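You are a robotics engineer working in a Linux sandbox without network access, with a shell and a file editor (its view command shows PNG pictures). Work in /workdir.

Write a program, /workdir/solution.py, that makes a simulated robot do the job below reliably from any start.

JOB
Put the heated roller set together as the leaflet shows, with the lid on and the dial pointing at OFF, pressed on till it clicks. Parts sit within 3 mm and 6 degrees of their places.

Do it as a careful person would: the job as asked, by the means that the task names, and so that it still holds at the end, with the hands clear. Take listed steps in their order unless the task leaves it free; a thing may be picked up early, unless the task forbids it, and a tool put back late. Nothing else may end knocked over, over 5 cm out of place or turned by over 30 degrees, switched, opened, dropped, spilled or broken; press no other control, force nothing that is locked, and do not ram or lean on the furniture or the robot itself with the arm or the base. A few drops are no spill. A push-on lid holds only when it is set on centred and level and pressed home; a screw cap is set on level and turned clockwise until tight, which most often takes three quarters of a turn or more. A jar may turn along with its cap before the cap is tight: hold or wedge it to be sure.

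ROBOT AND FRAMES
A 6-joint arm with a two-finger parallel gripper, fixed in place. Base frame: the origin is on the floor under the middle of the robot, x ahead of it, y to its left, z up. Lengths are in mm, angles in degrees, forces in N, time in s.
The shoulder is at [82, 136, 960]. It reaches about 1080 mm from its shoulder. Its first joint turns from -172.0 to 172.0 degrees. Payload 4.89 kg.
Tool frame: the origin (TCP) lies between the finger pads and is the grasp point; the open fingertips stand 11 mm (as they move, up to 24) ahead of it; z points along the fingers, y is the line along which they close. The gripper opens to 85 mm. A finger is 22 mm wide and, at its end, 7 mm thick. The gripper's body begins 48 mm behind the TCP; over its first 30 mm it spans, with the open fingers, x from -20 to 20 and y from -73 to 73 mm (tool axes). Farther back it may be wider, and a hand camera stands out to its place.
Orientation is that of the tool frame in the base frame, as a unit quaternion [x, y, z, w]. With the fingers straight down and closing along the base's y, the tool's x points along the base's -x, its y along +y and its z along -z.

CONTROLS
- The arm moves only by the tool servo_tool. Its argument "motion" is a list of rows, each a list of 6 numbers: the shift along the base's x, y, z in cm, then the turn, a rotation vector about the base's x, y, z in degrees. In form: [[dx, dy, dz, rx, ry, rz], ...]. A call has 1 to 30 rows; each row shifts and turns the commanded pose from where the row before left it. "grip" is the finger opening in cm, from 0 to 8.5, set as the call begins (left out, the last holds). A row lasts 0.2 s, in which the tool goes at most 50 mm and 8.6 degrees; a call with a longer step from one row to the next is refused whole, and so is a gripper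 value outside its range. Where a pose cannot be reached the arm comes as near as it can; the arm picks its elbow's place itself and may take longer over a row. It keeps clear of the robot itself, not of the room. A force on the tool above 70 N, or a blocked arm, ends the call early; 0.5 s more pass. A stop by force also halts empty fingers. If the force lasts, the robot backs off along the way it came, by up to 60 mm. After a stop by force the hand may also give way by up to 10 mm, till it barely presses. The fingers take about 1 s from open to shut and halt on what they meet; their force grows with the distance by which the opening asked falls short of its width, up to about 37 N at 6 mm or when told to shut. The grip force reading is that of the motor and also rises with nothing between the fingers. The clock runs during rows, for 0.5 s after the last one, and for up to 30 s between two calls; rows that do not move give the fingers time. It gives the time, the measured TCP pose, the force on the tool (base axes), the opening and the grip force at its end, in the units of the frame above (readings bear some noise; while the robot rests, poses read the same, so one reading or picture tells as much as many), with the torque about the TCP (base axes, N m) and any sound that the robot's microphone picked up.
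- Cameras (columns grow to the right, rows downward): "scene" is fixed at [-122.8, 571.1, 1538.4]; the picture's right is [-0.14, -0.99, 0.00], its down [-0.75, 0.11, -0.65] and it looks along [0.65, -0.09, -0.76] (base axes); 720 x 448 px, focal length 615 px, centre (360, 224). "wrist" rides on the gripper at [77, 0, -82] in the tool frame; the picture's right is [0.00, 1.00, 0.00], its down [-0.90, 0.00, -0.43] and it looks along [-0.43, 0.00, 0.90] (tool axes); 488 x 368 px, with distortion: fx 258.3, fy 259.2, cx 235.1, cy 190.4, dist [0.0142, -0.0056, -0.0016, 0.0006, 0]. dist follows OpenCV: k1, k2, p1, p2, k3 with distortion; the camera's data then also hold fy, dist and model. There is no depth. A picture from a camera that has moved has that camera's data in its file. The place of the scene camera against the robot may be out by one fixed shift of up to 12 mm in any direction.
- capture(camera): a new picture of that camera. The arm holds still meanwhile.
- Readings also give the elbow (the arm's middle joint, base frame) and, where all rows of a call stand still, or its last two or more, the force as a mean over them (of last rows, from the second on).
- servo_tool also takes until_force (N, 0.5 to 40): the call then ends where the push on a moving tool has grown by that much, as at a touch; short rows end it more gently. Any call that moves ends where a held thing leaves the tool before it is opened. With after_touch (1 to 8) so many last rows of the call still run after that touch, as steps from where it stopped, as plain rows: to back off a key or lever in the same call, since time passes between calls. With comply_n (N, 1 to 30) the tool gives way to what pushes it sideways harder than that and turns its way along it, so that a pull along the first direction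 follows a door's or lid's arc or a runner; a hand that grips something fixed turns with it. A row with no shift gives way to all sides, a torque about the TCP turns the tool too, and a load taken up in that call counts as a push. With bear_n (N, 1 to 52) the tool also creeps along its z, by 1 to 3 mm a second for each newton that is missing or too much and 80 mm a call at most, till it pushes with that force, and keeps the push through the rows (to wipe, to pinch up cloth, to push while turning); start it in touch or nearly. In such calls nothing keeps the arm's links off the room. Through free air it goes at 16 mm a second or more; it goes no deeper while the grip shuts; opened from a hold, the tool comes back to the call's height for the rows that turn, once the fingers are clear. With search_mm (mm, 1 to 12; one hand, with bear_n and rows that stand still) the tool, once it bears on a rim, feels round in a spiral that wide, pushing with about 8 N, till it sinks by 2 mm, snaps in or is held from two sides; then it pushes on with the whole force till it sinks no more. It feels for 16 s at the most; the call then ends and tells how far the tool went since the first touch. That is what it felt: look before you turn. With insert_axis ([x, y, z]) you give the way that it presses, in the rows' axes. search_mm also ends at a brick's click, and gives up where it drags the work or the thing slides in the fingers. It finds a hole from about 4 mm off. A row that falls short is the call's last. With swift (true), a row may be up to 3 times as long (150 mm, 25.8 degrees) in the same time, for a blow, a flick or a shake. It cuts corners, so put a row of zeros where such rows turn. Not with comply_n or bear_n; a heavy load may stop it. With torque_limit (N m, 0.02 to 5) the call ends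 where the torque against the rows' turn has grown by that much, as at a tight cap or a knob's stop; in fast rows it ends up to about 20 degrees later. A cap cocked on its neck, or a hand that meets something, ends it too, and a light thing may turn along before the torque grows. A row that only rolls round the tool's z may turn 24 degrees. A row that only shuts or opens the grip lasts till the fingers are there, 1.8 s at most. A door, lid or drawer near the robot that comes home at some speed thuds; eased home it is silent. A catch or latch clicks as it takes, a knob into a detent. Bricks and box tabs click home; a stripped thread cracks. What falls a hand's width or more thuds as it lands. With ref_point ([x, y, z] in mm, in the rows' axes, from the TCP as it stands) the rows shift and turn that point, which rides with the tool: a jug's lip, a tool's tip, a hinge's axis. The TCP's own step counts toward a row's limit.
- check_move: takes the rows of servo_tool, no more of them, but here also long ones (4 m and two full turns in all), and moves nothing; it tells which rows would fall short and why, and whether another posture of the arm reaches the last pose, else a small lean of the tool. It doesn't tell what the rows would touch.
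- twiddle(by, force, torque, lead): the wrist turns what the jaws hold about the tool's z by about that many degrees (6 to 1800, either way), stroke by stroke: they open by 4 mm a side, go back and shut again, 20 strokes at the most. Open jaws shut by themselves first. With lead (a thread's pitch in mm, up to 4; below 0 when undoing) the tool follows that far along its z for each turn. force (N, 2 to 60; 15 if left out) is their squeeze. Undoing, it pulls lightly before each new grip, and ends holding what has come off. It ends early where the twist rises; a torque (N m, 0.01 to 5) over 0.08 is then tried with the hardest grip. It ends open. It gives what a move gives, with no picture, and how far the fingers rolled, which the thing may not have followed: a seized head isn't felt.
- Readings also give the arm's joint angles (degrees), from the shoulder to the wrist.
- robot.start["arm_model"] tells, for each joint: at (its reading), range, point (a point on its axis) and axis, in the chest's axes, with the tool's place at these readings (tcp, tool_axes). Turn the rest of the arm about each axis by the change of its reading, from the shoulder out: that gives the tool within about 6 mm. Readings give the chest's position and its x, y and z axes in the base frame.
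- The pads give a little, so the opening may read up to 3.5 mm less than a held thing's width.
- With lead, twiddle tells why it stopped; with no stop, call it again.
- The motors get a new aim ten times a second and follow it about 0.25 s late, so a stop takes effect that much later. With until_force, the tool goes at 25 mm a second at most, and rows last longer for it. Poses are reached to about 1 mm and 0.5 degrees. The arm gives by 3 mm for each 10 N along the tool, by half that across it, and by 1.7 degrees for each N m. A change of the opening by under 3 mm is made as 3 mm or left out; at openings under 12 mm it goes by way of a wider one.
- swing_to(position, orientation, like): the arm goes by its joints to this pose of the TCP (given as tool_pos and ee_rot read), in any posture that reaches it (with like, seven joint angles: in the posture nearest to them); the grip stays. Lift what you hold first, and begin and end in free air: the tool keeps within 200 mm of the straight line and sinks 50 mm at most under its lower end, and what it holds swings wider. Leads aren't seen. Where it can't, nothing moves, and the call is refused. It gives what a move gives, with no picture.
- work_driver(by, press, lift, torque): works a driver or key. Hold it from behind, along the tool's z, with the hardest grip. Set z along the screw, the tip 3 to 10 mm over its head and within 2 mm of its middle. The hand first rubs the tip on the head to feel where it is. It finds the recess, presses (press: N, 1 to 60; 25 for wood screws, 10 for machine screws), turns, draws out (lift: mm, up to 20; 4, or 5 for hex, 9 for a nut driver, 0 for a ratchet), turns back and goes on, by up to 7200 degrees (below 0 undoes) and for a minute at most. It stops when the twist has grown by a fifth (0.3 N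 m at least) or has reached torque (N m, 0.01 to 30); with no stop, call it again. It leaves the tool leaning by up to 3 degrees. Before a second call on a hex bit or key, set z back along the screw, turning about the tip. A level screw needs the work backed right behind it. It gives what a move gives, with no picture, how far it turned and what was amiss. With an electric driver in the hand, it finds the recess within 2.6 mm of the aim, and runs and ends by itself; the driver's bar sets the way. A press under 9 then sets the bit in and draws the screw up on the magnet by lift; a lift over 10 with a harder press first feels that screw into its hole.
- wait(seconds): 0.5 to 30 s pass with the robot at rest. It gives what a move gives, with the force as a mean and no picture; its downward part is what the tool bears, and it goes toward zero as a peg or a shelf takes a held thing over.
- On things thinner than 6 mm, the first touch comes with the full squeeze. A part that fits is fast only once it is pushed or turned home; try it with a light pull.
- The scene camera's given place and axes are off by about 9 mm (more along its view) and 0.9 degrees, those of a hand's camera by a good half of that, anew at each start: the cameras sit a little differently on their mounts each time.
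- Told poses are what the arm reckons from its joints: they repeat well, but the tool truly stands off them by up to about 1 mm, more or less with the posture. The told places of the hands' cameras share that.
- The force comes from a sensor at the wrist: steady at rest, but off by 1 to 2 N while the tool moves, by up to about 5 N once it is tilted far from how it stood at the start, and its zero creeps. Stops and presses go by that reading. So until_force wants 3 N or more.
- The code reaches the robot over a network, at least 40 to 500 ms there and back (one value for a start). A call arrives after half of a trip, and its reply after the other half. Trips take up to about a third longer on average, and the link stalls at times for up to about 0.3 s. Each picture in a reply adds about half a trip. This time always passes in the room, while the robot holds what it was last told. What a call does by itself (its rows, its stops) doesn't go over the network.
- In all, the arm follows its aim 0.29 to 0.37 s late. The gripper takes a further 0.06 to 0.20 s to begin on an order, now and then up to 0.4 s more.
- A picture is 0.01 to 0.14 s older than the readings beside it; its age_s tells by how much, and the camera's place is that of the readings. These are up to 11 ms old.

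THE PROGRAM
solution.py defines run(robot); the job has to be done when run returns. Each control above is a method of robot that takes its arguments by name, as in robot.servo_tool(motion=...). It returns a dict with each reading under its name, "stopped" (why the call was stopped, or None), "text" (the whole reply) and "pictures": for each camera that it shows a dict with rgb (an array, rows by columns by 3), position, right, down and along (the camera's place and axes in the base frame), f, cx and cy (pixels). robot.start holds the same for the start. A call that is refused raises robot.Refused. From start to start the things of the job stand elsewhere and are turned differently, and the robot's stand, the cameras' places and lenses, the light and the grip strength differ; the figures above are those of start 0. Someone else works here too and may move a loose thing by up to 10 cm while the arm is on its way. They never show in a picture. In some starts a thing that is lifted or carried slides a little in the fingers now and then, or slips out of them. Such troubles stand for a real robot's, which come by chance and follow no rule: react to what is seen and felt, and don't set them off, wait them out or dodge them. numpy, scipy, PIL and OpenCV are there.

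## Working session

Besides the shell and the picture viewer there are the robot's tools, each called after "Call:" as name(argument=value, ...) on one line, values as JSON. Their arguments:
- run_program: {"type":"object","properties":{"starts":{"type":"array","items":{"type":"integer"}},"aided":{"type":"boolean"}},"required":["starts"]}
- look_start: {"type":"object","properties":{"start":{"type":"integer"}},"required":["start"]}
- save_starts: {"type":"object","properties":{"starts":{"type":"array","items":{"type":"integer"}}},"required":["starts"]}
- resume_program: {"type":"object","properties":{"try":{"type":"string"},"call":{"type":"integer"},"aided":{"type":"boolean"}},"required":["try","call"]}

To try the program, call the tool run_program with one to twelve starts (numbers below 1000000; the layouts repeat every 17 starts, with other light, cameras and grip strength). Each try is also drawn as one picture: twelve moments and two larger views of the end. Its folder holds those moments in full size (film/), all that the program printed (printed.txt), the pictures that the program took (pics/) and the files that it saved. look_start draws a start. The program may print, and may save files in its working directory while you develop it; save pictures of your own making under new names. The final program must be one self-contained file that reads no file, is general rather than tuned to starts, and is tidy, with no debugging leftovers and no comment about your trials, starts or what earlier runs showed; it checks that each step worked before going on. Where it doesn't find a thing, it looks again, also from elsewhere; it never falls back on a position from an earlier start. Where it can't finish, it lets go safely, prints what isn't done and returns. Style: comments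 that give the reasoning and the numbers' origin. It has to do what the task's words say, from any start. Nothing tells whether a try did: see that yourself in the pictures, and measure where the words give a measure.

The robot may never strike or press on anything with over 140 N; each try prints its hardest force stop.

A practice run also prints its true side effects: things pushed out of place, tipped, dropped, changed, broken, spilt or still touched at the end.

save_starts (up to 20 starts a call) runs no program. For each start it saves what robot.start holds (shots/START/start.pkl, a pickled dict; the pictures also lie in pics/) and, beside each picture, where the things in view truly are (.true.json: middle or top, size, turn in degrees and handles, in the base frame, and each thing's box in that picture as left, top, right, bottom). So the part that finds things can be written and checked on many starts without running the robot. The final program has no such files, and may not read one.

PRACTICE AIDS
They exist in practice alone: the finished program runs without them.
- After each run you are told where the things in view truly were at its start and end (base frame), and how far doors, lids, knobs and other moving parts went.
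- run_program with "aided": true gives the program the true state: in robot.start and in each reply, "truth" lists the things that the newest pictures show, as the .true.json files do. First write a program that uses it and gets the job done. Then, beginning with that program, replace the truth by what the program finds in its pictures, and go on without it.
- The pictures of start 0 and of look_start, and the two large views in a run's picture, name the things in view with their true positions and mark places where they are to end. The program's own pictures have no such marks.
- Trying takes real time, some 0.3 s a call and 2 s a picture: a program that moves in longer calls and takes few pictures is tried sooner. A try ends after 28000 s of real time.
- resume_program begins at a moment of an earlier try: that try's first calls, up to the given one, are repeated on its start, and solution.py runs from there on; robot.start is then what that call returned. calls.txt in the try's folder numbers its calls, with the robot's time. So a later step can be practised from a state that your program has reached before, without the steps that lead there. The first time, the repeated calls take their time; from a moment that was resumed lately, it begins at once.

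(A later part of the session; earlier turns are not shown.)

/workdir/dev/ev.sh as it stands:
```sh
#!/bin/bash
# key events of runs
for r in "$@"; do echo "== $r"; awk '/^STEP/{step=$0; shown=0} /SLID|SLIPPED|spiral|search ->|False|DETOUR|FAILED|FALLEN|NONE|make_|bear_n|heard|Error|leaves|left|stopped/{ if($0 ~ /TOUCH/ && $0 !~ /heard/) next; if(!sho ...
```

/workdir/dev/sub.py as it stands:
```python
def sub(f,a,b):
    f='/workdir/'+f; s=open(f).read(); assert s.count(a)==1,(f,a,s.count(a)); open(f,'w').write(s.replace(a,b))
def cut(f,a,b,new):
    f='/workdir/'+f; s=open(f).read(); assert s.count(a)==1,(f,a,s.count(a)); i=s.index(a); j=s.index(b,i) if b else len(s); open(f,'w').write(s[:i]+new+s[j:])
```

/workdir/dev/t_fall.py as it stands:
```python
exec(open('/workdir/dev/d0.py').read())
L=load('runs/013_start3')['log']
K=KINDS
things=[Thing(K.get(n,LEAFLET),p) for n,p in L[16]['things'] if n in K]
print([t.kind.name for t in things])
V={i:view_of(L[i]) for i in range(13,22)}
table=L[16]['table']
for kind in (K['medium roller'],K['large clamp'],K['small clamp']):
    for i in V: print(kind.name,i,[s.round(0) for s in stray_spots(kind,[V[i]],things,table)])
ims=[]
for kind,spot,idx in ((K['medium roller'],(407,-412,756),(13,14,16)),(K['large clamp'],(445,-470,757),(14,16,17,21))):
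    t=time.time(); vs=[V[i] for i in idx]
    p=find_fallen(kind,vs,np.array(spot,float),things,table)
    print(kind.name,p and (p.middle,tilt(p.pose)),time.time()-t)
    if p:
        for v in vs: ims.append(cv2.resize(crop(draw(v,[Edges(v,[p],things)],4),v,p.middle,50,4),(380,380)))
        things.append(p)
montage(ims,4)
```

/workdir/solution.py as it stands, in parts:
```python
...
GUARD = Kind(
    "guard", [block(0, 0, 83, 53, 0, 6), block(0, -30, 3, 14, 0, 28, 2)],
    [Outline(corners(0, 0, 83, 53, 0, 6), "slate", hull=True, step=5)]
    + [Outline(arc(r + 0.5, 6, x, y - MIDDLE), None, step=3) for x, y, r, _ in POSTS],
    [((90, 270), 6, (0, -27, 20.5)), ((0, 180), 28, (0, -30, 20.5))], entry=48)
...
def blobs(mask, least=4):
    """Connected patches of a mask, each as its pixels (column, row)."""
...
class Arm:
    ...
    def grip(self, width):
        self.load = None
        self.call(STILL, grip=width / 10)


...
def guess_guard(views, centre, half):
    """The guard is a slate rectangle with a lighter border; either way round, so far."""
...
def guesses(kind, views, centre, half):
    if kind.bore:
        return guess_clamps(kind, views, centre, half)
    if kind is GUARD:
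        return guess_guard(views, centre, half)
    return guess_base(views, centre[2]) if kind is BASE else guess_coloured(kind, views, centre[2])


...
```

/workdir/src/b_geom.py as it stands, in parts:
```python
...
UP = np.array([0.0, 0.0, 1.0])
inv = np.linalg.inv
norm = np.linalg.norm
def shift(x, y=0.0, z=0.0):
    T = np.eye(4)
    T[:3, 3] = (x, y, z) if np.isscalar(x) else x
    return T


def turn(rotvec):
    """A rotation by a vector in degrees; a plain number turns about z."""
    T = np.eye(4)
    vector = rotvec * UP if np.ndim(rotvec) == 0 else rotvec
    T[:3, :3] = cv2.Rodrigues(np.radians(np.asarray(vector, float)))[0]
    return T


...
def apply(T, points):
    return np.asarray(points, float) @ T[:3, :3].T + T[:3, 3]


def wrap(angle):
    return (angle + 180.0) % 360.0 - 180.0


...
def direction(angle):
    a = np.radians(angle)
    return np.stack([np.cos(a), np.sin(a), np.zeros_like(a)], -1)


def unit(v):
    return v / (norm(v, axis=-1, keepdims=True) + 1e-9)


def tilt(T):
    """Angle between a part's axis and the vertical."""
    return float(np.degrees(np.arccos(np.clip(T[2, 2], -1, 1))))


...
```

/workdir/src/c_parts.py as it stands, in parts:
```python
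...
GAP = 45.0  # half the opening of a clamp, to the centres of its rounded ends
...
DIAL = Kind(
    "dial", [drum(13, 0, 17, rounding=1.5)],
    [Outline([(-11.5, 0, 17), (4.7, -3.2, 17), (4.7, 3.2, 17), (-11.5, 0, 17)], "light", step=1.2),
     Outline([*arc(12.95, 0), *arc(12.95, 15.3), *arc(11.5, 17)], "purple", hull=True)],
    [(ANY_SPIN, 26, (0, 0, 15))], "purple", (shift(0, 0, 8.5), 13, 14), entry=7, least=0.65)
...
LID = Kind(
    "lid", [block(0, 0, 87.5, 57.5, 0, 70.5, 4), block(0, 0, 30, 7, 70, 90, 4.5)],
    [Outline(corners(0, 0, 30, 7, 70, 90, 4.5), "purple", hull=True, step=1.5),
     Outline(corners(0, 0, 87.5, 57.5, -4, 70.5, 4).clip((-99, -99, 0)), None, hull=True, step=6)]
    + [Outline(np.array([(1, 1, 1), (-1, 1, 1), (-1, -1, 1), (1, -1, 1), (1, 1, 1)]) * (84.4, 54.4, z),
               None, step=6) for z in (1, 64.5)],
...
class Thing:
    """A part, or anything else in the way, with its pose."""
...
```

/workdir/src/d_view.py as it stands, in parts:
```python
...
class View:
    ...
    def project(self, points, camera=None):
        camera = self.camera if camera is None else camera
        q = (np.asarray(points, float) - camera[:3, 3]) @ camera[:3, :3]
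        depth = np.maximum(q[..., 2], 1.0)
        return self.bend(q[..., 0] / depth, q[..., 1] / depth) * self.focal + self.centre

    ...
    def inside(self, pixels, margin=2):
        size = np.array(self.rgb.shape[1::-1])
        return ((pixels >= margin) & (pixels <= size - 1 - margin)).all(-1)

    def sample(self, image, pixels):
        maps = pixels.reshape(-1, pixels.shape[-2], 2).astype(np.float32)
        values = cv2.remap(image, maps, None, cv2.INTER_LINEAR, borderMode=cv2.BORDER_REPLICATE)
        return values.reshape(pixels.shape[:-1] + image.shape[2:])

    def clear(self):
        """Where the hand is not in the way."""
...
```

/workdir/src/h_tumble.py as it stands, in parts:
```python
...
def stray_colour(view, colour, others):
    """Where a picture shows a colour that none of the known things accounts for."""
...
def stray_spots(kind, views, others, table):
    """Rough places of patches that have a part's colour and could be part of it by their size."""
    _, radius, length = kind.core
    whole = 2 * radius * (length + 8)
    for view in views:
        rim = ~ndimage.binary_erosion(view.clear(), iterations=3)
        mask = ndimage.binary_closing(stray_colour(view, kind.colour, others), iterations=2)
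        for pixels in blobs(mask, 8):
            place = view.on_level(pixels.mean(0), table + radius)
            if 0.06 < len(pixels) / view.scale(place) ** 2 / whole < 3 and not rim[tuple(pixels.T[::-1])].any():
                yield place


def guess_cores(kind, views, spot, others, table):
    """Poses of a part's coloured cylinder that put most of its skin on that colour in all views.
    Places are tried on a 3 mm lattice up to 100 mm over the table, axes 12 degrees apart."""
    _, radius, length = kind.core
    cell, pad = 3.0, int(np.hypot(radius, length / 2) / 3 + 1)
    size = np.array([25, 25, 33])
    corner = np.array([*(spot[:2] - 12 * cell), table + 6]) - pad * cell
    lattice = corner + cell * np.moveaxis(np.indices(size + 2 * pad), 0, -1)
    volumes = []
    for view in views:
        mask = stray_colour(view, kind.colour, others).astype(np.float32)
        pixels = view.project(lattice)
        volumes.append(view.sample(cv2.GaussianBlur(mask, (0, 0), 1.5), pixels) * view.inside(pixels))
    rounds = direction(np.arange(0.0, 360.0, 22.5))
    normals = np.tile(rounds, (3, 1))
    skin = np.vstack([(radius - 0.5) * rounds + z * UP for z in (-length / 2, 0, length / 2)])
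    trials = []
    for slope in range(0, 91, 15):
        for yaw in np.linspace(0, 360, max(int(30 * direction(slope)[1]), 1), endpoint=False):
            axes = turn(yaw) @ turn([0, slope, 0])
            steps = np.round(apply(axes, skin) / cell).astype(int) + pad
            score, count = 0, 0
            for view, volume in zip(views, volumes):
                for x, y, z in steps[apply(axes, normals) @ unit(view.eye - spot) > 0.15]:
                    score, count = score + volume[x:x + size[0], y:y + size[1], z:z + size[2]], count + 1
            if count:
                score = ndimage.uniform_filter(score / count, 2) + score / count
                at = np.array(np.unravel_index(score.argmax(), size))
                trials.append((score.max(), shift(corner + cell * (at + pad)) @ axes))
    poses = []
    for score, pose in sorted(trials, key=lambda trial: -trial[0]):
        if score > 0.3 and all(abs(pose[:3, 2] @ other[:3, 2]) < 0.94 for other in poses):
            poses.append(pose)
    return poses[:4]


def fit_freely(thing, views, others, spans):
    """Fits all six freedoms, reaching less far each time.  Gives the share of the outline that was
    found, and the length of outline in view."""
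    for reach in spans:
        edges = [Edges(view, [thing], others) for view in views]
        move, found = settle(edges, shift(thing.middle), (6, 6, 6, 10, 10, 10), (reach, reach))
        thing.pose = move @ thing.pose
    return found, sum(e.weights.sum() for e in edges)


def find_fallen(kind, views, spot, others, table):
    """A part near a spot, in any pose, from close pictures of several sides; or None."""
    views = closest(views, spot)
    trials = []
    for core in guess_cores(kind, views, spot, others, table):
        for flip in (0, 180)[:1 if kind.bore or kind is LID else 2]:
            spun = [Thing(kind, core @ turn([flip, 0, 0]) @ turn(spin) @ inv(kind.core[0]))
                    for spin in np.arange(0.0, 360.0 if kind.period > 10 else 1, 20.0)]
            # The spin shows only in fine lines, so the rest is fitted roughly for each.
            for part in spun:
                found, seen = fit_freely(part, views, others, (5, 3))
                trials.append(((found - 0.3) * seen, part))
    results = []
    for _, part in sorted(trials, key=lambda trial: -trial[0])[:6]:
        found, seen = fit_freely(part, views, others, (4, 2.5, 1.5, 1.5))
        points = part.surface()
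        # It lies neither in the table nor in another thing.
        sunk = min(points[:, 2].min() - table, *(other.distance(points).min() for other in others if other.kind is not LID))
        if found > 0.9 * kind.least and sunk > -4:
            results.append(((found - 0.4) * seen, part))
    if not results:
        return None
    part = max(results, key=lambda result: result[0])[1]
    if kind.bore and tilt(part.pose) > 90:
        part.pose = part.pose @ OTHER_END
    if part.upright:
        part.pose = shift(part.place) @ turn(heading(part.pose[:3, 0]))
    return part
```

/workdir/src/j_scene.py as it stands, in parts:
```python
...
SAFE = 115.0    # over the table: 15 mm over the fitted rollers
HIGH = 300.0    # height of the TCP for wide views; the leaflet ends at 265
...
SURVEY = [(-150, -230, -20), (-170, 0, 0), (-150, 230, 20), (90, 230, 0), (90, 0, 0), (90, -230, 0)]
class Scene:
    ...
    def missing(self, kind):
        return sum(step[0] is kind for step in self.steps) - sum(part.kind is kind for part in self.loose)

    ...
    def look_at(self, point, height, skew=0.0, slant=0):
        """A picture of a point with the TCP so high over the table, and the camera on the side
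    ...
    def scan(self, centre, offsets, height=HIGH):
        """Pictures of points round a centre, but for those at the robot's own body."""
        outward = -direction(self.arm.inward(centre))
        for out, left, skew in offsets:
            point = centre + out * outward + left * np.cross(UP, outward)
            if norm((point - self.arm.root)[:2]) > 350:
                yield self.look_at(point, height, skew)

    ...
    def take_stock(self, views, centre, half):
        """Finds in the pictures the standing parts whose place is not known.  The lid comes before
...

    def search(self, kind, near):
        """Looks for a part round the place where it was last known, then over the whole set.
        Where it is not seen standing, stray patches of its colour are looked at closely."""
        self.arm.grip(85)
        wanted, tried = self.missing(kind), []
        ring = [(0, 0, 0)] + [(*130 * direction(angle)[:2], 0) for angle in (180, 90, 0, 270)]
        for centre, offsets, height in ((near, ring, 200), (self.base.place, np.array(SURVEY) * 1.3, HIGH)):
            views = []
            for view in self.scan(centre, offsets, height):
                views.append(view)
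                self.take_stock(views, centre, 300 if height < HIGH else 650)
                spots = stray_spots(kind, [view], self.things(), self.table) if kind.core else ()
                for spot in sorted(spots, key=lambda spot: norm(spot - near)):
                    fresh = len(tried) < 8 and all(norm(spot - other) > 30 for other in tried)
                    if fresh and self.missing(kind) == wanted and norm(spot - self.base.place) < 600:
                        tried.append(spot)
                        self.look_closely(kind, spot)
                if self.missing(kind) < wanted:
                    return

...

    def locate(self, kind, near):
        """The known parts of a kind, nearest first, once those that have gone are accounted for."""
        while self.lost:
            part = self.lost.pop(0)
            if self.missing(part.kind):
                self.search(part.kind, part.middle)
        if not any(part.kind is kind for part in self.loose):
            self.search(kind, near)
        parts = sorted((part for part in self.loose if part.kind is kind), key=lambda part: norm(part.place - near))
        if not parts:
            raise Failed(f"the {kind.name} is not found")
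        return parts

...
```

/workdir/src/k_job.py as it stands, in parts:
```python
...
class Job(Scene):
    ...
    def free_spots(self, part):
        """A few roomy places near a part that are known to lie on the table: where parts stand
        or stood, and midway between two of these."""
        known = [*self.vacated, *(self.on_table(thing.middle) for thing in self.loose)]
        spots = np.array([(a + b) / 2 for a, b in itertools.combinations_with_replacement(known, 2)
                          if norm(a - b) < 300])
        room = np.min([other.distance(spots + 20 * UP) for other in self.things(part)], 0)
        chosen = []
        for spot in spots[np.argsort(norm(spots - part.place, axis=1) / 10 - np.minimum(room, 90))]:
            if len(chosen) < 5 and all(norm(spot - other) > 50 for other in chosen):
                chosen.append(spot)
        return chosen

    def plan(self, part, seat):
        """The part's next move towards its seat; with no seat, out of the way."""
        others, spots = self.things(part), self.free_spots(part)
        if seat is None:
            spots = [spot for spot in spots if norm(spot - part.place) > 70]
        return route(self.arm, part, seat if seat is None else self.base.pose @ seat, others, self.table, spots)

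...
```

View /tmp/m.png

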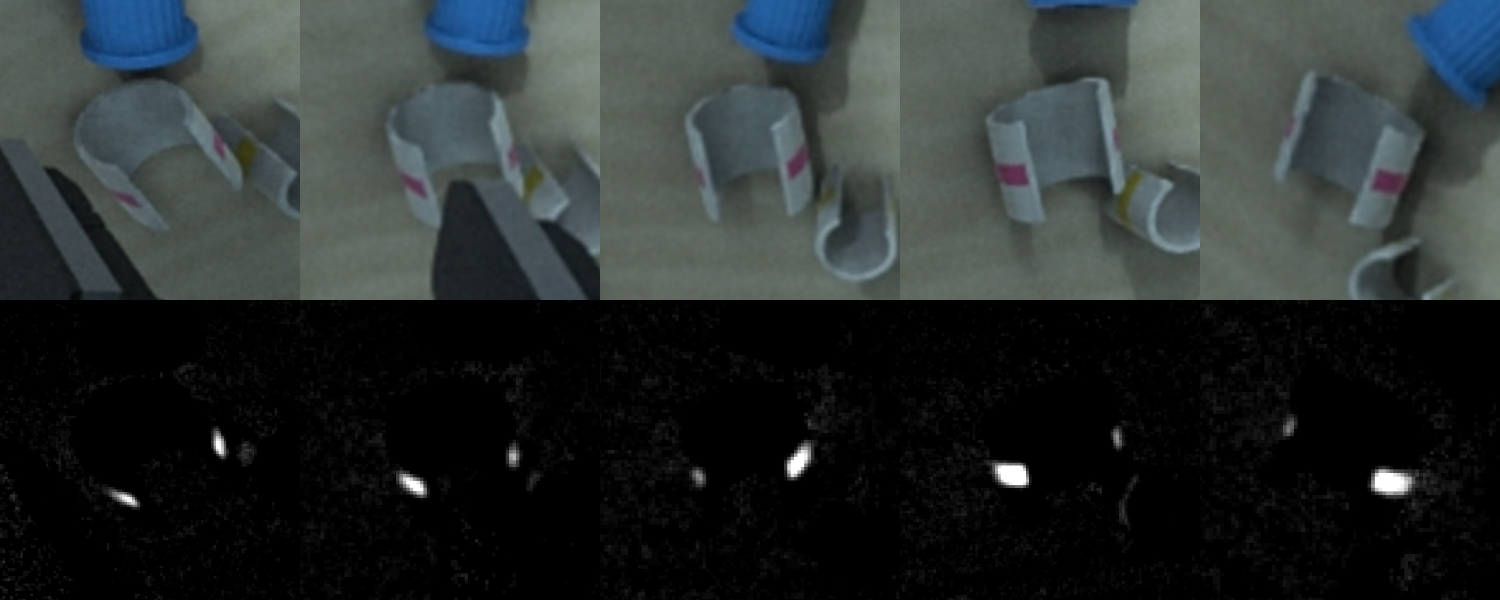

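```bash
cd /workdir; python - <<'E'
exec(open('/workdir/dev/sub.py').read())
cut('src/h_tumble.py','def guess_cores','def fit_freely','''def guess_cores(kind, views, spot, others, table):
    """Poses of a part's coloured cylinder that put most of its skin on that colour, and least of
    it elsewhere.  Places are tried on a 3 mm lattice up to 100 mm over the table, turns about
    15 degrees apart."""
    _, radius, length = kind.core
    cell, pad = 3.0, int(np.hypot(radius, length / 2) / 3 + 1)
    size = np.array([25, 25, 33])
    corner = np.array([*(spot[:2] - 12 * cell), table + 6]) - pad * cell
    lattice = corner + cell * np.moveaxis(np.indices(size + 2 * pad), 0, -1)
    volumes = []
    for view in views:
        mask = cv2.GaussianBlur(stray_colour(view, kind.colour, others).astype(np.float32), (0, 0), 1.5)
        pixels = view.project(lattice)
        volumes.append(view.sample((mask - 0.25) * view.clear(), pixels) * view.inside(pixels))
    angles = np.arange(0.0, 360.0, 15.0)
    normals = direction(angles)
    skin = (radius - 0.5) * normals[:, None] + np.outer([-length / 2, 0, length / 2], UP)
    # For each spin, the strips of the skin that are there: a clamp lacks those in its gap.
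    spins = angles if kind.bore else angles[:1]
    present = (abs(wrap(angles - spins[:, None] + 90)) > (GAP if kind.bore else -1)).astype(np.float32)
    trials = []
    for slope in range(0, 91, 15):
        for yaw in np.linspace(0, 360, max(int(30 * direction(slope)[1]), 1), endpoint=False):
            axes = turn(yaw) @ turn([0, slope, 0])
            steps = np.round(apply(axes, skin) / cell).astype(int) + pad
            strips = np.zeros((len(angles), *size), np.float32)
            for view, volume in zip(views, volumes):
                for strip, facing, points in zip(strips, apply(axes, normals) @ unit(view.eye - spot), steps):
                    for x, y, z in points if facing > 0 else ():
                        strip += facing * volume[x:x + size[0], y:y + size[1], z:z + size[2]]
            for spin, score in zip(spins, np.tensordot(present, strips, 1)):
                at = np.array(np.unravel_index(score.argmax(), size))
                trials.append((score.max(), shift(corner + cell * (at + pad)) @ axes @ turn(spin)))
    poses = []
    for score, pose in sorted(trials, key=lambda trial: -trial[0]):
        alike = lambda other: abs(pose[:3, 2] @ other[:3, 2]) > 0.94 and (not kind.bore or pose[:3, 1] @ other[:3, 1] > 0.94)
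        if score > 0.5 and len(poses) < (30 if kind.bore else 4) and not any(map(alike, poses)):
            poses.append(pose)
    return poses


''')
sub('src/h_tumble.py','''        for flip in (0, 180)[:1 if kind.bore or kind is LID else 2]:
            spun = [Thing(kind, core @ turn([flip, 0, 0]) @ turn(spin) @ inv(kind.core[0]))
                    for spin in np.arange(0.0, 360.0 if kind.period > 10 else 1, 20.0)]
            # The spin shows only in fine lines, so the rest is fitted roughly for each.
            for part in spun:
                found, seen = fit_freely(part, views, others, (5, 3))
                trials.append(((found - 0.3) * seen, part))
''','''        # The colour tells neither which end is which, nor how a dial or the lid is spun.
        for flip, spin in itertools.product((0, 180)[:1 if kind.bore or kind is LID else 2],
                                            np.arange(0.0, 360.0 if kind in (DIAL, LID) else 1, 20.0)):
            part = Thing(kind, core @ turn([flip, 0, 0]) @ turn(spin) @ inv(kind.core[0]))
            found, seen = fit_freely(part, views, others, (5, 3))
            trials.append(((found - 0.3) * seen, part))
''')
E
cat >> dev/t_fall.py <<'E'
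kind=K['large clamp']; things=[t for t in things if t.upright or t.kind is not kind]
for idx in ((14,16,17,21),(16,17,21),(14,16),(13,14,16)):
    vs=[V[i] for i in idx]; t=time.time()
    for c in guess_cores(kind,vs,np.array([445,-470,757.]),things,table)[:4]: print('  ',c[:3,3],tilt(c),c[:3,2],c[:3,1])
    p=find_fallen(kind,vs,np.array([445,-470,757.]),things,table)
    print(idx,p and (p.middle,tilt(p.pose),p.pose[:3,1],fit_freely(p,vs,things,(1.5,))),time.time()-t)
E
python dev/t_fall.py | tail -24
```

```text
large clamp 20 []
large clamp 21 [array([ 452., -469.,  760.])]
small clamp 13 []
small clamp 14 []
small clamp 15 []
small clamp 16 []
small clamp 17 []
small clamp 18 []
small clamp 19 []
small clamp 20 []
small clamp 21 []
medium roller (array([ 406.55, -411.9 ,  755.31]), 93.44997347680277) 1.3191313743591309
large clamp (array([ 440.39, -478.48,  760.05]), 89.50415785017371) 1.4493227005004883
   [ 442.   -479.    763.93] 75.0 [ 0.76 -0.6   0.26] [ 0.2  -0.16 -0.97]
   [ 439.   -476.    763.93] 75.0 [-0.76  0.6   0.26] [-0.2   0.16 -0.97]
   [ 445.   -479.    760.93] 59.99999999999999 [ 0.63 -0.59  0.5 ] [ 0.53 -0.14 -0.84]
(14, 16, 17, 21) (array([ 440.39, -478.48,  760.05]), 89.50415785017371, array([-0.  ,  0.01, -1.  ]), (np.float64(0.8826552073303566), np.float64(1209.0))) 2.064554214477539
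   [ 442.   -479.    763.93] 75.0 [ 0.76 -0.6   0.26] [ 0.2  -0.16 -0.97]
   [ 439.   -476.    763.93] 75.0 [-0.76  0.6   0.26] [-0.2   0.16 -0.97]
   [ 445.   -479.    760.93] 59.99999999999999 [ 0.63 -0.59  0.5 ] [ 0.53 -0.14 -0.84]
   [ 448.   -482.    763.93] 29.999999999999993 [ 0.31 -0.39  0.87] [ 0.72 -0.49 -0.48]
(16, 17, 21) (array([ 440.39, -478.5 ,  760.02]), 89.47369534455567, array([-0.  ,  0.01, -1.  ]), (np.float64(0.8969260823395195), np.float64(921.0))) 2.249607563018799
(14, 16) None 0.8766605854034424
(13, 14, 16) None 1.0412883758544922
```

View /tmp/m.png

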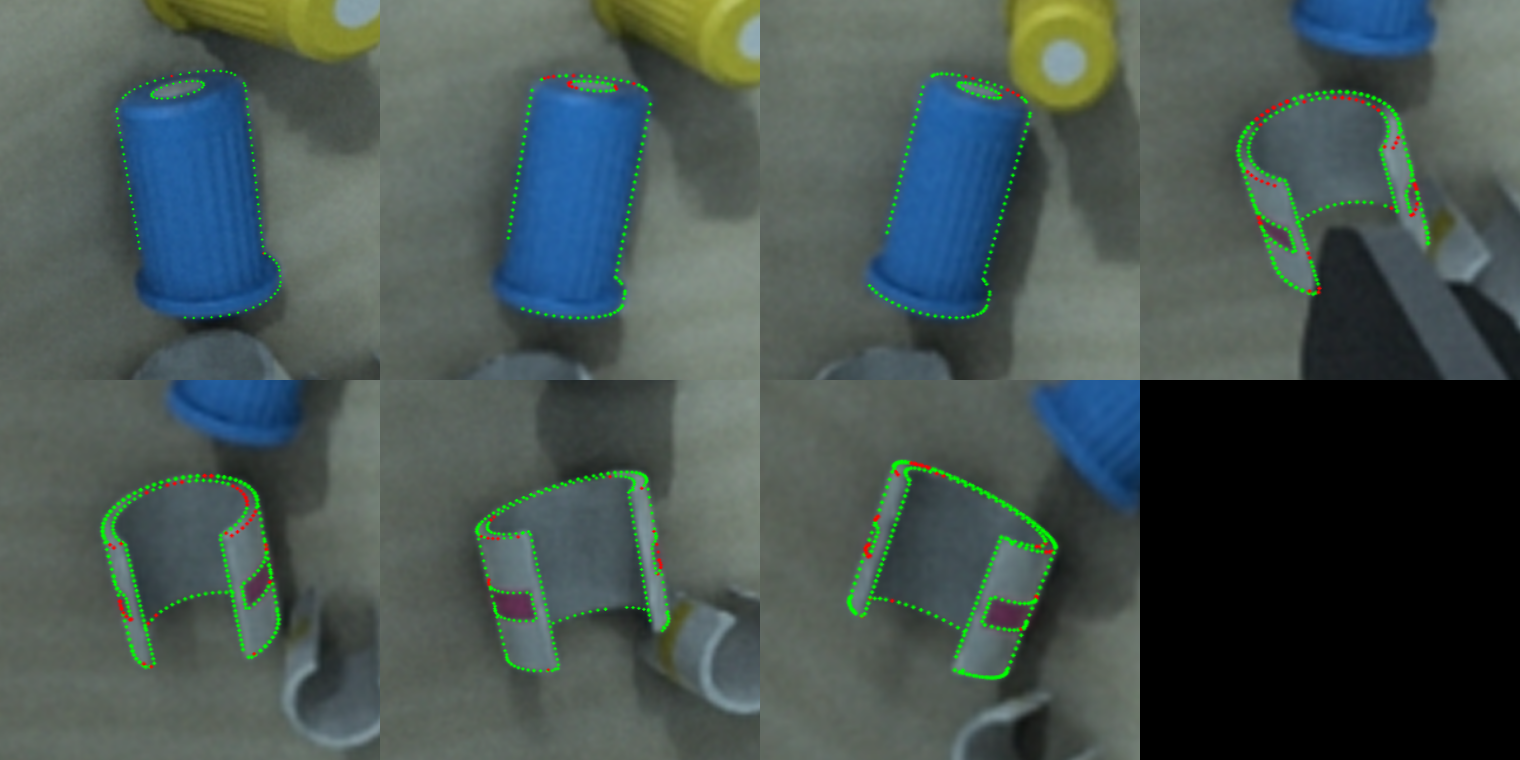

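```bash
cd /workdir; python - <<'E'
exec(open('/workdir/dev/sub.py').read())
sub('src/h_tumble.py','''        mask = cv2.GaussianBlur(stray_colour(view, kind.colour, others).astype(np.float32), (0, 0), 1.5)
''','''        mask = ndimage.binary_dilation(stray_colour(view, kind.colour, others)).astype(np.float32)
        mask = cv2.GaussianBlur(mask, (0, 0), 1.2)
''')
sub('src/h_tumble.py','blobs(mask, 8)','blobs(mask, 5)')
sub('src/h_tumble.py','if 0.06 < len','if 0.03 < len')
sub('src/b_geom.py','''def tilt(T):''','''def apart(points, distance, count):
    """The first so many points that keep a distance from each other."""
    chosen = []
    for point in points:
        if len(chosen) < count and all(norm(point - other) > distance for other in chosen):
            chosen.append(point)
    return chosen


def tilt(T):''')
cut('src/k_job.py','        chosen = []\n','    def plan(','''        return apart(spots[np.argsort(norm(spots - part.place, axis=1) / 10 - np.minimum(room, 90))], 50, 5)

''')
cut('src/j_scene.py','    def search(','    def locate(','''    def strays(self, kind, views, near):
        spots = stray_spots(kind, views, self.things(), self.table)
        return sorted((spot for spot in spots if norm(spot - self.base.place) < 600), key=lambda spot: norm(spot - near))

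    def search(self, kind, near):
        """Looks for a part round the place where it was last known, then over the whole set.
        Where it is not seen standing, stray patches of its colour are looked at closely."""
        self.arm.grip(85)
        wanted, tried = self.missing(kind), []
        ring = [(0, 0, 0)] + [(*130 * direction(angle)[:2], 0) for angle in (180, 90, 0, 270)]
        for centre, offsets, height in ((near, ring, 200), (self.base.place, np.array(SURVEY) * 1.3, HIGH)):
            views = []
            for view in self.scan(centre, offsets, height):
                views.append(view)
                self.take_stock(views, centre, 300 if height < HIGH else 650)
                spots = self.strays(kind, [view], near) + [near] * (len(views) == 3)
                for spot in apart(tried + spots, 50, 8)[len(tried):]:
                    if self.missing(kind) == wanted:
                        tried.append(spot)
                        self.look_closely(kind, spot)
                if self.missing(kind) < wanted:
                    return

    def look_closely(self, kind, spot):
        """Looks at a spot from three sides, for a part in any pose."""
        wanted = self.missing(kind)
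        views = [self.look_at(spot, SAFE + 35, skew, 15) for skew in (-80, 0, 80)]
        self.take_stock(views, spot, 150)
        for place in apart([spot, *self.strays(kind, views, spot)], 25, 4):
            if self.missing(kind) == wanted and norm(place - spot) < 150:
                part = find_fallen(kind, views, place, self.things(), self.table)
                self.loose += [part] if part else []

''')
sub('src/h_tumble.py','''    _, radius, length = kind.core
    whole =''','''    if kind is GUARD:
        return
    _, radius, length = kind.core
    whole =''')
sub('src/h_tumble.py','''def fit_freely''','''def guess_fallen(kind, views, spot, others, table):
    if kind is GUARD:   # it lies nearly flat, on the table or on top of something
        for height in range(10, 100, 12):
            yield from guess_guard(views, np.array([*spot[:2], table + height]), 160)[:2]
        return
    # The colour tells neither which end is which, nor how a dial or the lid is spun.
    for core, flip, spin in itertools.product(guess_cores(kind, views, spot, others, table),
                                              (0, 180)[:1 if kind.bore or kind is LID else 2],
                                              np.arange(0.0, 360.0 if kind in (DIAL, LID) else 1, 20.0)):
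        yield core @ turn([flip, 0, 0]) @ turn(spin) @ inv(kind.core[0])


def fit_freely''')
cut('src/h_tumble.py','    for core in guess_cores(kind, views, spot, others, table):\n','    results = []','''    for pose in guess_fallen(kind, views, spot, others, table):
        part = Thing(kind, pose)
        found, seen = fit_freely(part, views, others, (20, 14, 9, 5, 3) if kind is GUARD else (5, 3))
        trials.append(((found - 0.3) * seen, part))
''')
E
python dev/t_fall.py | tail -32 | cut -c1-200; python dev/build.py dev/t_log.py; python -m pyflakes solution.py 2>/dev/null | head
```

```text
large clamp 20 []
large clamp 21 [array([ 452., -469.,  760.])]
small clamp 13 []
small clamp 14 []
small clamp 15 []
small clamp 16 []
small clamp 17 []
small clamp 18 []
small clamp 19 []
small clamp 20 []
small clamp 21 []
medium roller (array([ 406.6 , -411.88,  755.33]), 93.62525980043) 1.402578592300415
large clamp (array([ 440.39, -478.48,  760.05]), 89.49889607152599) 4.7598090171813965
   [ 442.   -479.    763.93] 75.0 [ 0.76 -0.6   0.26] [ 0.2  -0.16 -0.97]
   [ 445.   -479.    763.93] 59.99999999999999 [ 0.63 -0.59  0.5 ] [ 0.53 -0.14 -0.84]
   [ 439.   -476.    766.93] 75.0 [-0.76  0.6   0.26] [-0.2   0.16 -0.97]
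   [ 454.   -485.    760.93] 90.0 [1. 0. 0.] [ 0. -0. -1.]
(14, 16, 17, 21) (array([ 440.39, -478.48,  760.05]), 89.49889607152599, array([-0.  ,  0.01, -1.  ]), (np.float64(0.8826861440080858), np.float64(1209.0))) 5.30784797668457
   [ 442.   -479.    763.93] 75.0 [ 0.76 -0.6   0.26] [ 0.2  -0.16 -0.97]
   [ 445.   -479.    760.93] 59.99999999999999 [ 0.63 -0.59  0.5 ] [ 0.53 -0.14 -0.84]
   [ 439.   -476.    766.93] 75.0 [-0.76  0.6   0.26] [-0.2   0.16 -0.97]
   [ 454.   -485.    760.93] 90.0 [1. 0. 0.] [ 0. -0. -1.]
(16, 17, 21) (array([ 440.39, -478.5 ,  760.02]), 89.47309285131394, array([-0.  ,  0.01, -1.  ]), (np.float64(0.8969031795434914), np.float64(921.0))) 3.6899383068084717
   [ 460.   -494.    745.93] 75.0 [0.97 0.   0.26] [ 0.26 -0.   -0.97]
   [ 460.   -494.    745.93] 90.0 [1. 0. 0.] [ 0.    0.26 -0.97]
   [ 466.   -494.    748.93] 45.0 [0.68 0.21 0.71] [ 0.73 -0.05 -0.68]
   [ 475.   -476.    751.93] 45.0 [ 0.05 -0.71  0.71] [ 0.05 -0.71 -0.71]
(14, 16) (array([ 440.19, -478.25,  760.35]), 89.87986414546224, array([-0.,  0., -1.]), (np.float64(0.862497215926224), np.float64(595.0))) 2.8344790935516357
   [ 460.   -494.    745.93] 90.0 [1. 0. 0.] [ 0. -0. -1.]
   [ 460.   -491.    751.93] 59.99999999999999 [0.87 0.   0.5 ] [ 0.5  -0.   -0.87]
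   [ 445.   -467.    745.93] 59.99999999999999 [-0.86 -0.11  0.5 ] [-0.14 -0.89 -0.43]
(13, 14, 16) None 1.6087570190429688
```

Call:
run_program(starts=[3,11,6,10], aided=true)

```text
start 3: the program ran to its end; ended at 710 s after 346 calls; force stops 0; side effects: none; picture: runs/016_start3/film.png
truly, at the start (base frame, mm): heated roller base middle [334.0, -631.0, 783.0], turned -129.0 degrees; grey heat guard middle [582.0, -531.0, 754.0], turned -131.0 degrees; large heated roller middle [126.0, -620.0, 768.0], turned 174.0 degrees; large roller clamp middle [382.0, -439.0, 758.0], turned 152.0 degrees; medium heated roller middle [287.0, -431.0, 768.0], turned 179.0 degrees; medium roller clamp middle [198.0, -731.0, 758.0], turned -50.0 degrees; large heated roller middle [249.0, -505.0, 768.0], turned -22.0 degrees; large roller clamp middle [196.0, -575.0, 758.0], turned 85.0 degrees; small heated roller middle [91.0, -725.0, 768.0], turned 22.0 degrees; small roller clamp middle [474.0, -473.0, 758.0], turned -104.0 degrees; small heated roller middle [397.0, -360.0, 768.0], turned -112.0 degrees; small roller clamp middle [413.0, -745.0, 758.0], turned 126.0 degrees; clear roller lid middle [245.0, -860.0, 785.0], turned -143.0 degrees; purple heat dial middle [63.0, -661.0, 748.0], turned -178.0 degrees
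truly, at the end (base frame, mm): heated roller base middle [334.0, -631.0, 783.0], turned -129.0 degrees; grey heat guard middle [349.0, -644.0, 792.0], turned -130.0 degrees; large heated roller middle [335.0, -703.0, 812.0], turned -171.0 degrees; large roller clamp middle [406.0, -621.0, 806.0], turned -129.0 degrees; medium heated roller middle [370.0, -661.0, 812.0], turned 177.0 degrees; medium roller clamp middle [372.0, -663.0, 806.0], turned -129.0 degrees; large heated roller middle [404.0, -619.0, 812.0], turned -3.0 degrees; large roller clamp middle [338.0, -704.0, 806.0], turned -129.0 degrees; small heated roller middle [301.0, -661.0, 812.0], turned 35.0 degrees; small roller clamp middle [302.0, -663.0, 806.0], turned -129.0 degrees; small heated roller middle [357.0, -593.0, 812.0], turned -134.0 degrees; small roller clamp middle [358.0, -594.0, 806.0], turned -129.0 degrees; clear roller lid middle [349.0, -644.0, 823.0], turned -130.0 degrees; purple heat dial middle [274.0, -609.0, 787.0], turned -129.0 degrees; leaflet middle [567.0, -835.0, 873.0], turned -131.0 degrees
The roller set is put together.
pics 66 calls 346 t 710 cpu 68 {'SLID': 1, 'spiral': 1}

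start 11: the program ran to its end; ended at 695 s after 341 calls; force stops 0; side effects: none; picture: runs/016_start11/film.png
truly, at the start (base frame, mm): heated roller base middle [562.0, 649.0, 783.0], turned -44.0 degrees; grey heat guard middle [460.0, 846.0, 754.0], turned -45.0 degrees; large heated roller middle [563.0, 435.0, 768.0], turned -151.0 degrees; large roller clamp middle [597.0, 872.0, 758.0], turned 54.0 degrees; medium heated roller middle [357.0, 771.0, 768.0], turned -34.0 degrees; medium roller clamp middle [698.0, 448.0, 758.0], turned 147.0 degrees; large heated roller middle [441.0, 573.0, 768.0], turned 167.0 degrees; large roller clamp middle [498.0, 476.0, 758.0], turned 37.0 degrees; small heated roller middle [740.0, 400.0, 768.0], turned -177.0 degrees; small roller clamp middle [377.0, 617.0, 758.0], turned 64.0 degrees; small heated roller middle [305.0, 697.0, 768.0], turned 126.0 degrees; small roller clamp middle [631.0, 794.0, 758.0], turned -33.0 degrees; clear roller lid middle [779.0, 553.0, 785.0], turned -25.0 degrees; purple heat dial middle [654.0, 297.0, 748.0], turned 114.0 degrees
truly, at the end (base frame, mm): heated roller base middle [562.0, 649.0, 783.0], turned -44.0 degrees; grey heat guard middle [576.0, 664.0, 792.0], turned -44.0 degrees; large heated roller middle [633.0, 645.0, 812.0], turned -169.0 degrees; large roller clamp middle [558.0, 722.0, 806.0], turned -45.0 degrees; medium heated roller middle [595.0, 683.0, 812.0], turned -53.0 degrees; medium roller clamp middle [597.0, 684.0, 806.0], turned -44.0 degrees; large heated roller middle [556.0, 720.0, 812.0], turned -167.0 degrees; large roller clamp middle [635.0, 646.0, 806.0], turned -44.0 degrees; small heated roller middle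 [589.0, 614.0, 812.0], turned -170.0 degrees; small roller clamp middle [590.0, 615.0, 806.0], turned -44.0 degrees; small heated roller middle [526.0, 676.0, 812.0], turned 109.0 degrees; small roller clamp middle [528.0, 678.0, 806.0], turned -45.0 degrees; clear roller lid middle [576.0, 664.0, 823.0], turned -44.0 degrees; purple heat dial middle [535.0, 591.0, 787.0], turned -44.0 degrees; leaflet middle [890.0, 786.0, 873.0], turned -34.0 degrees
The roller set is put together.
pics 66 calls 341 t 695 cpu 67 {'SLID': 1, 'spiral': 1}

start 6: the program ran to its end; ended at 866 s after 386 calls; force stops 0; side effects: none; picture: runs/016_start6/film.png
truly, at the start (base frame, mm): heated roller base middle [511.0, 681.0, 783.0], turned 147.0 degrees; grey heat guard middle [396.0, 878.0, 754.0], turned 122.0 degrees; large heated roller middle [442.0, 437.0, 768.0], turned 177.0 degrees; large roller clamp middle [216.0, 787.0, 758.0], turned 46.0 degrees; medium heated roller middle [329.0, 728.0, 768.0], turned -102.0 degrees; medium roller clamp middle [533.0, 421.0, 758.0], turned 164.0 degrees; large heated roller middle [326.0, 600.0, 768.0], turned 66.0 degrees; large roller clamp middle [517.0, 355.0, 758.0], turned -43.0 degrees; small heated roller middle [598.0, 446.0, 768.0], turned 99.0 degrees; small roller clamp middle [283.0, 665.0, 758.0], turned 147.0 degrees; small heated roller middle [259.0, 755.0, 768.0], turned -33.0 degrees; small roller clamp middle [408.0, 541.0, 758.0], turned 104.0 degrees; clear roller lid middle [699.0, 519.0, 785.0], turned -35.0 degrees; purple heat dial middle [615.0, 220.0, 748.0], turned -76.0 degrees
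truly, at the end (base frame, mm): heated roller base middle [511.0, 679.0, 783.0], turned 147.0 degrees; grey heat guard middle [499.0, 662.0, 792.0], turned 147.0 degrees; large heated roller middle [531.0, 611.0, 812.0], turned 167.0 degrees; large roller clamp middle [437.0, 666.0, 806.0], turned 150.0 degrees; medium heated roller middle [485.0, 641.0, 812.0], turned -113.0 degrees; medium roller clamp middle [484.0, 639.0, 806.0], turned 147.0 degrees; large heated roller middle [440.0, 670.0, 812.0], turned 44.0 degrees; large roller clamp middle [529.0, 608.0, 806.0], turned 147.0 degrees; small heated roller middle [552.0, 661.0, 812.0], turned 115.0 degrees; small roller clamp middle [476.0, 708.0, 806.0], turned 147.0 degrees; small heated roller middle [477.0, 709.0, 812.0], turned -51.0 degrees; small roller clamp middle [551.0, 660.0, 806.0], turned 147.0 degrees; clear roller lid middle [500.0, 663.0, 823.0], turned -33.0 degrees; purple heat dial middle [526.0, 741.0, 787.0], turned 146.0 degrees; leaflet middle [763.0, 794.0, 873.0], turned -46.0 degrees
The roller set is put together.
pics 73 calls 386 t 866 cpu 71 {'SLID': 2, 'spiral': 3, 'False': 1}

start 10: the program ran to its end; ended at 701 s after 356 calls; force stops 0; side effects: none; picture: runs/016_start10/film.png
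truly, at the start (base frame, mm): heated roller base middle [534.0, 533.0, 783.0], turned -41.0 degrees; grey heat guard middle [470.0, 779.0, 754.0], turned -42.0 degrees; large heated roller middle [488.0, 365.0, 768.0], turned -112.0 degrees; large roller clamp middle [336.0, 623.0, 758.0], turned 138.0 degrees; medium heated roller middle [335.0, 712.0, 768.0], turned -70.0 degrees; medium roller clamp middle [614.0, 650.0, 758.0], turned -61.0 degrees; large heated roller middle [334.0, 520.0, 768.0], turned 66.0 degrees; large roller clamp middle [672.0, 280.0, 758.0], turned -6.0 degrees; small heated roller middle [684.0, 417.0, 768.0], turned 152.0 degrees; small roller clamp middle [458.0, 667.0, 758.0], turned -53.0 degrees; small heated roller middle [216.0, 658.0, 768.0], turned -14.0 degrees; small roller clamp middle [671.0, 606.0, 758.0], turned -5.0 degrees; clear roller lid middle [788.0, 460.0, 785.0], turned -49.0 degrees; purple heat dial middle [645.0, 185.0, 748.0], turned -69.0 degrees
truly, at the end (base frame, mm): heated roller base middle [534.0, 533.0, 783.0], turned -41.0 degrees; grey heat guard middle [548.0, 549.0, 792.0], turned -41.0 degrees; large heated roller middle [605.0, 533.0, 812.0], turned -119.0 degrees; large roller clamp middle [526.0, 607.0, 806.0], turned -41.0 degrees; medium heated roller middle [564.0, 568.0, 812.0], turned -91.0 degrees; medium roller clamp middle [566.0, 570.0, 806.0], turned -41.0 degrees; large heated roller middle [523.0, 604.0, 812.0], turned 32.0 degrees; large roller clamp middle [607.0, 535.0, 806.0], turned -40.0 degrees; small heated roller middle [496.0, 557.0, 812.0], turned 169.0 degrees; small roller clamp middle [497.0, 558.0, 806.0], turned -41.0 degrees; small heated roller middle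 [563.0, 499.0, 812.0], turned -52.0 degrees; small roller clamp middle [565.0, 500.0, 806.0], turned -41.0 degrees; clear roller lid middle [548.0, 549.0, 823.0], turned -41.0 degrees; purple heat dial middle [510.0, 473.0, 787.0], turned -43.0 degrees; leaflet middle [728.0, 837.0, 873.0], turned -52.0 degrees
The roller set is put together.
pics 68 calls 356 t 700 cpu 70 {'spiral': 1, 'False': 2}
```

```bash
cd /workdir; W=230 dev/ev.sh runs/016_start*; grep -h "misfit" runs/016_start*/notes.txt | awk '{print $3}' | sort -n | tr '\n' ' '
```

```text
== runs/016_start10
STEP 0 guard #19 t58
  take -> False
  take -> False
STEP 11 dial #285 t565
    #306 t610 [510.6, 472.8, 808.1] F [0.0, 0.0, 1.4] w 26.0  ['the tool went since the first touch: [-2.8, -0.1, -7.5]', ' 2: it sank and bears again, or is held from two sides; the commanded pose is now the measured one']
  spiral -> 
    #320 t635 [510.5, 473.3, 819.1] F [-4.4, -3.7, 25.3] w 0.0 {} ['heard: snap']
== runs/016_start11
STEP 5 large clamp #131 t269
    grip SLID foot [ 0.4  0.  -0.1] rot [ 1.7  0.4 -2.9] err [ 0.8 -0.2  0.1] yaw 1.0 truetilt 0
STEP 11 dial #270 t555
    #291 t606 [535.0, 591.8, 807.9] F [0.2, 2.3, 2.2] w 25.6  ['the tool went since the first touch: [0.8, 1.0, -7.4]', ' 2: it sank and bears again, or is held from two sides; the commanded pose is now the measured one']
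  spiral -> 
    #306 t632 [535.5, 591.0, 819.0] F [-3.0, -3.2, 29.6] w 0.0 {} ['heard: snap']
== runs/016_start3
STEP 11 dial #272 t566
    grip SLID foot [ 0.3  0.2 -0.9] rot [ 0.  -2.   0.5] err [-0.3  0.1  1. ] yaw -1.5 truetilt 0
    #293 t610 [273.6, -609.8, 808.0] F [0.4, 0.3, 1.6] w 25.5  ['the tool went since the first touch: [0.2, 1.1, -6.5]', ' 2: it sank and bears again, or is held from two sides; the commanded pose is now the measured one']
  spiral -> 
    #309 t640 [274.0, -609.0, 819.2] F [1.1, 6.4, 33.1] w 0.0 {} ['heard: snap']
== runs/016_start6
STEP 5 large clamp #131 t278
    #150 t332 [530.2, 607.8, 829.4] F [0.0, -0.6, 0.8] w 39.1  ['the tool went since the first touch: [-2.2, -2.4, 0.1]', ' 2: it sank and bears again, or is held from two sides; the commanded pose is now the measured one']
  spiral -> 
STEP 6 large clamp #157 t343
    grip SLID foot [ 0.1 -0.1 -0.1] rot [-1.7 -0.1  8.7] err [-1.3 -0.  -0.3] yaw -0.3 truetilt 0
    #179 t401 [435.6, 666.1, 829.3] F [0.3, -0.2, 0.4] w 40.0  ['the tool went since the first touch: [-2.3, -3.8, -0.5]', ' 2: it sank and bears again, or is held from two sides; the commanded pose is now the measured one']
  spiral -> 
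  seated -> False
    grip SLID foot [ 0.7 -0.5 -1.6] rot [-0.3 -0.9  1.9] err [-0.1  1.3  2.5] yaw -2.8 truetilt 0
STEP 11 dial #306 t677
    #327 t728 [527.1, 741.7, 807.0] F [0.3, -0.9, 1.4] w 25.5  ['the tool went since the first touch: [3.2, 0.3, -7.5]', ' 2: it sank and bears again, or is held from two sides; the commanded pose is now the measured one']
  spiral -> 
    #343 t758 [525.9, 741.2, 819.5] F [-5.1, -7.0, 32.6] w 0.0 {} ['heard: snap']
0.03 0.06 0.06 0.07 0.08 0.08 0.1 0.1 0.11 0.12 0.12 0.12 0.13 0.13 0.13 0.13 0.15 0.16 0.17 0.18 0.18 0.18 0.19 0.19 0.19 0.2 0.2 0.2 0.2 0.21 0.21 0.22 0.22 0.23 0.24 0.24 0.26 0.26 0.28 0.28 0.28 0.29 0.3 0.31 0.31 0.31 0.31 0.32 0.33 0.34 0.34 0.35 0.35 0.36 0.37 0.37 0.37 0.38 0.38 0.39 0.39 0.41 0.41 0.42 0.44 0.45 0.5 0.5 0.59 0.61 0.62 0.63 0.7 1.01 1.06 
```

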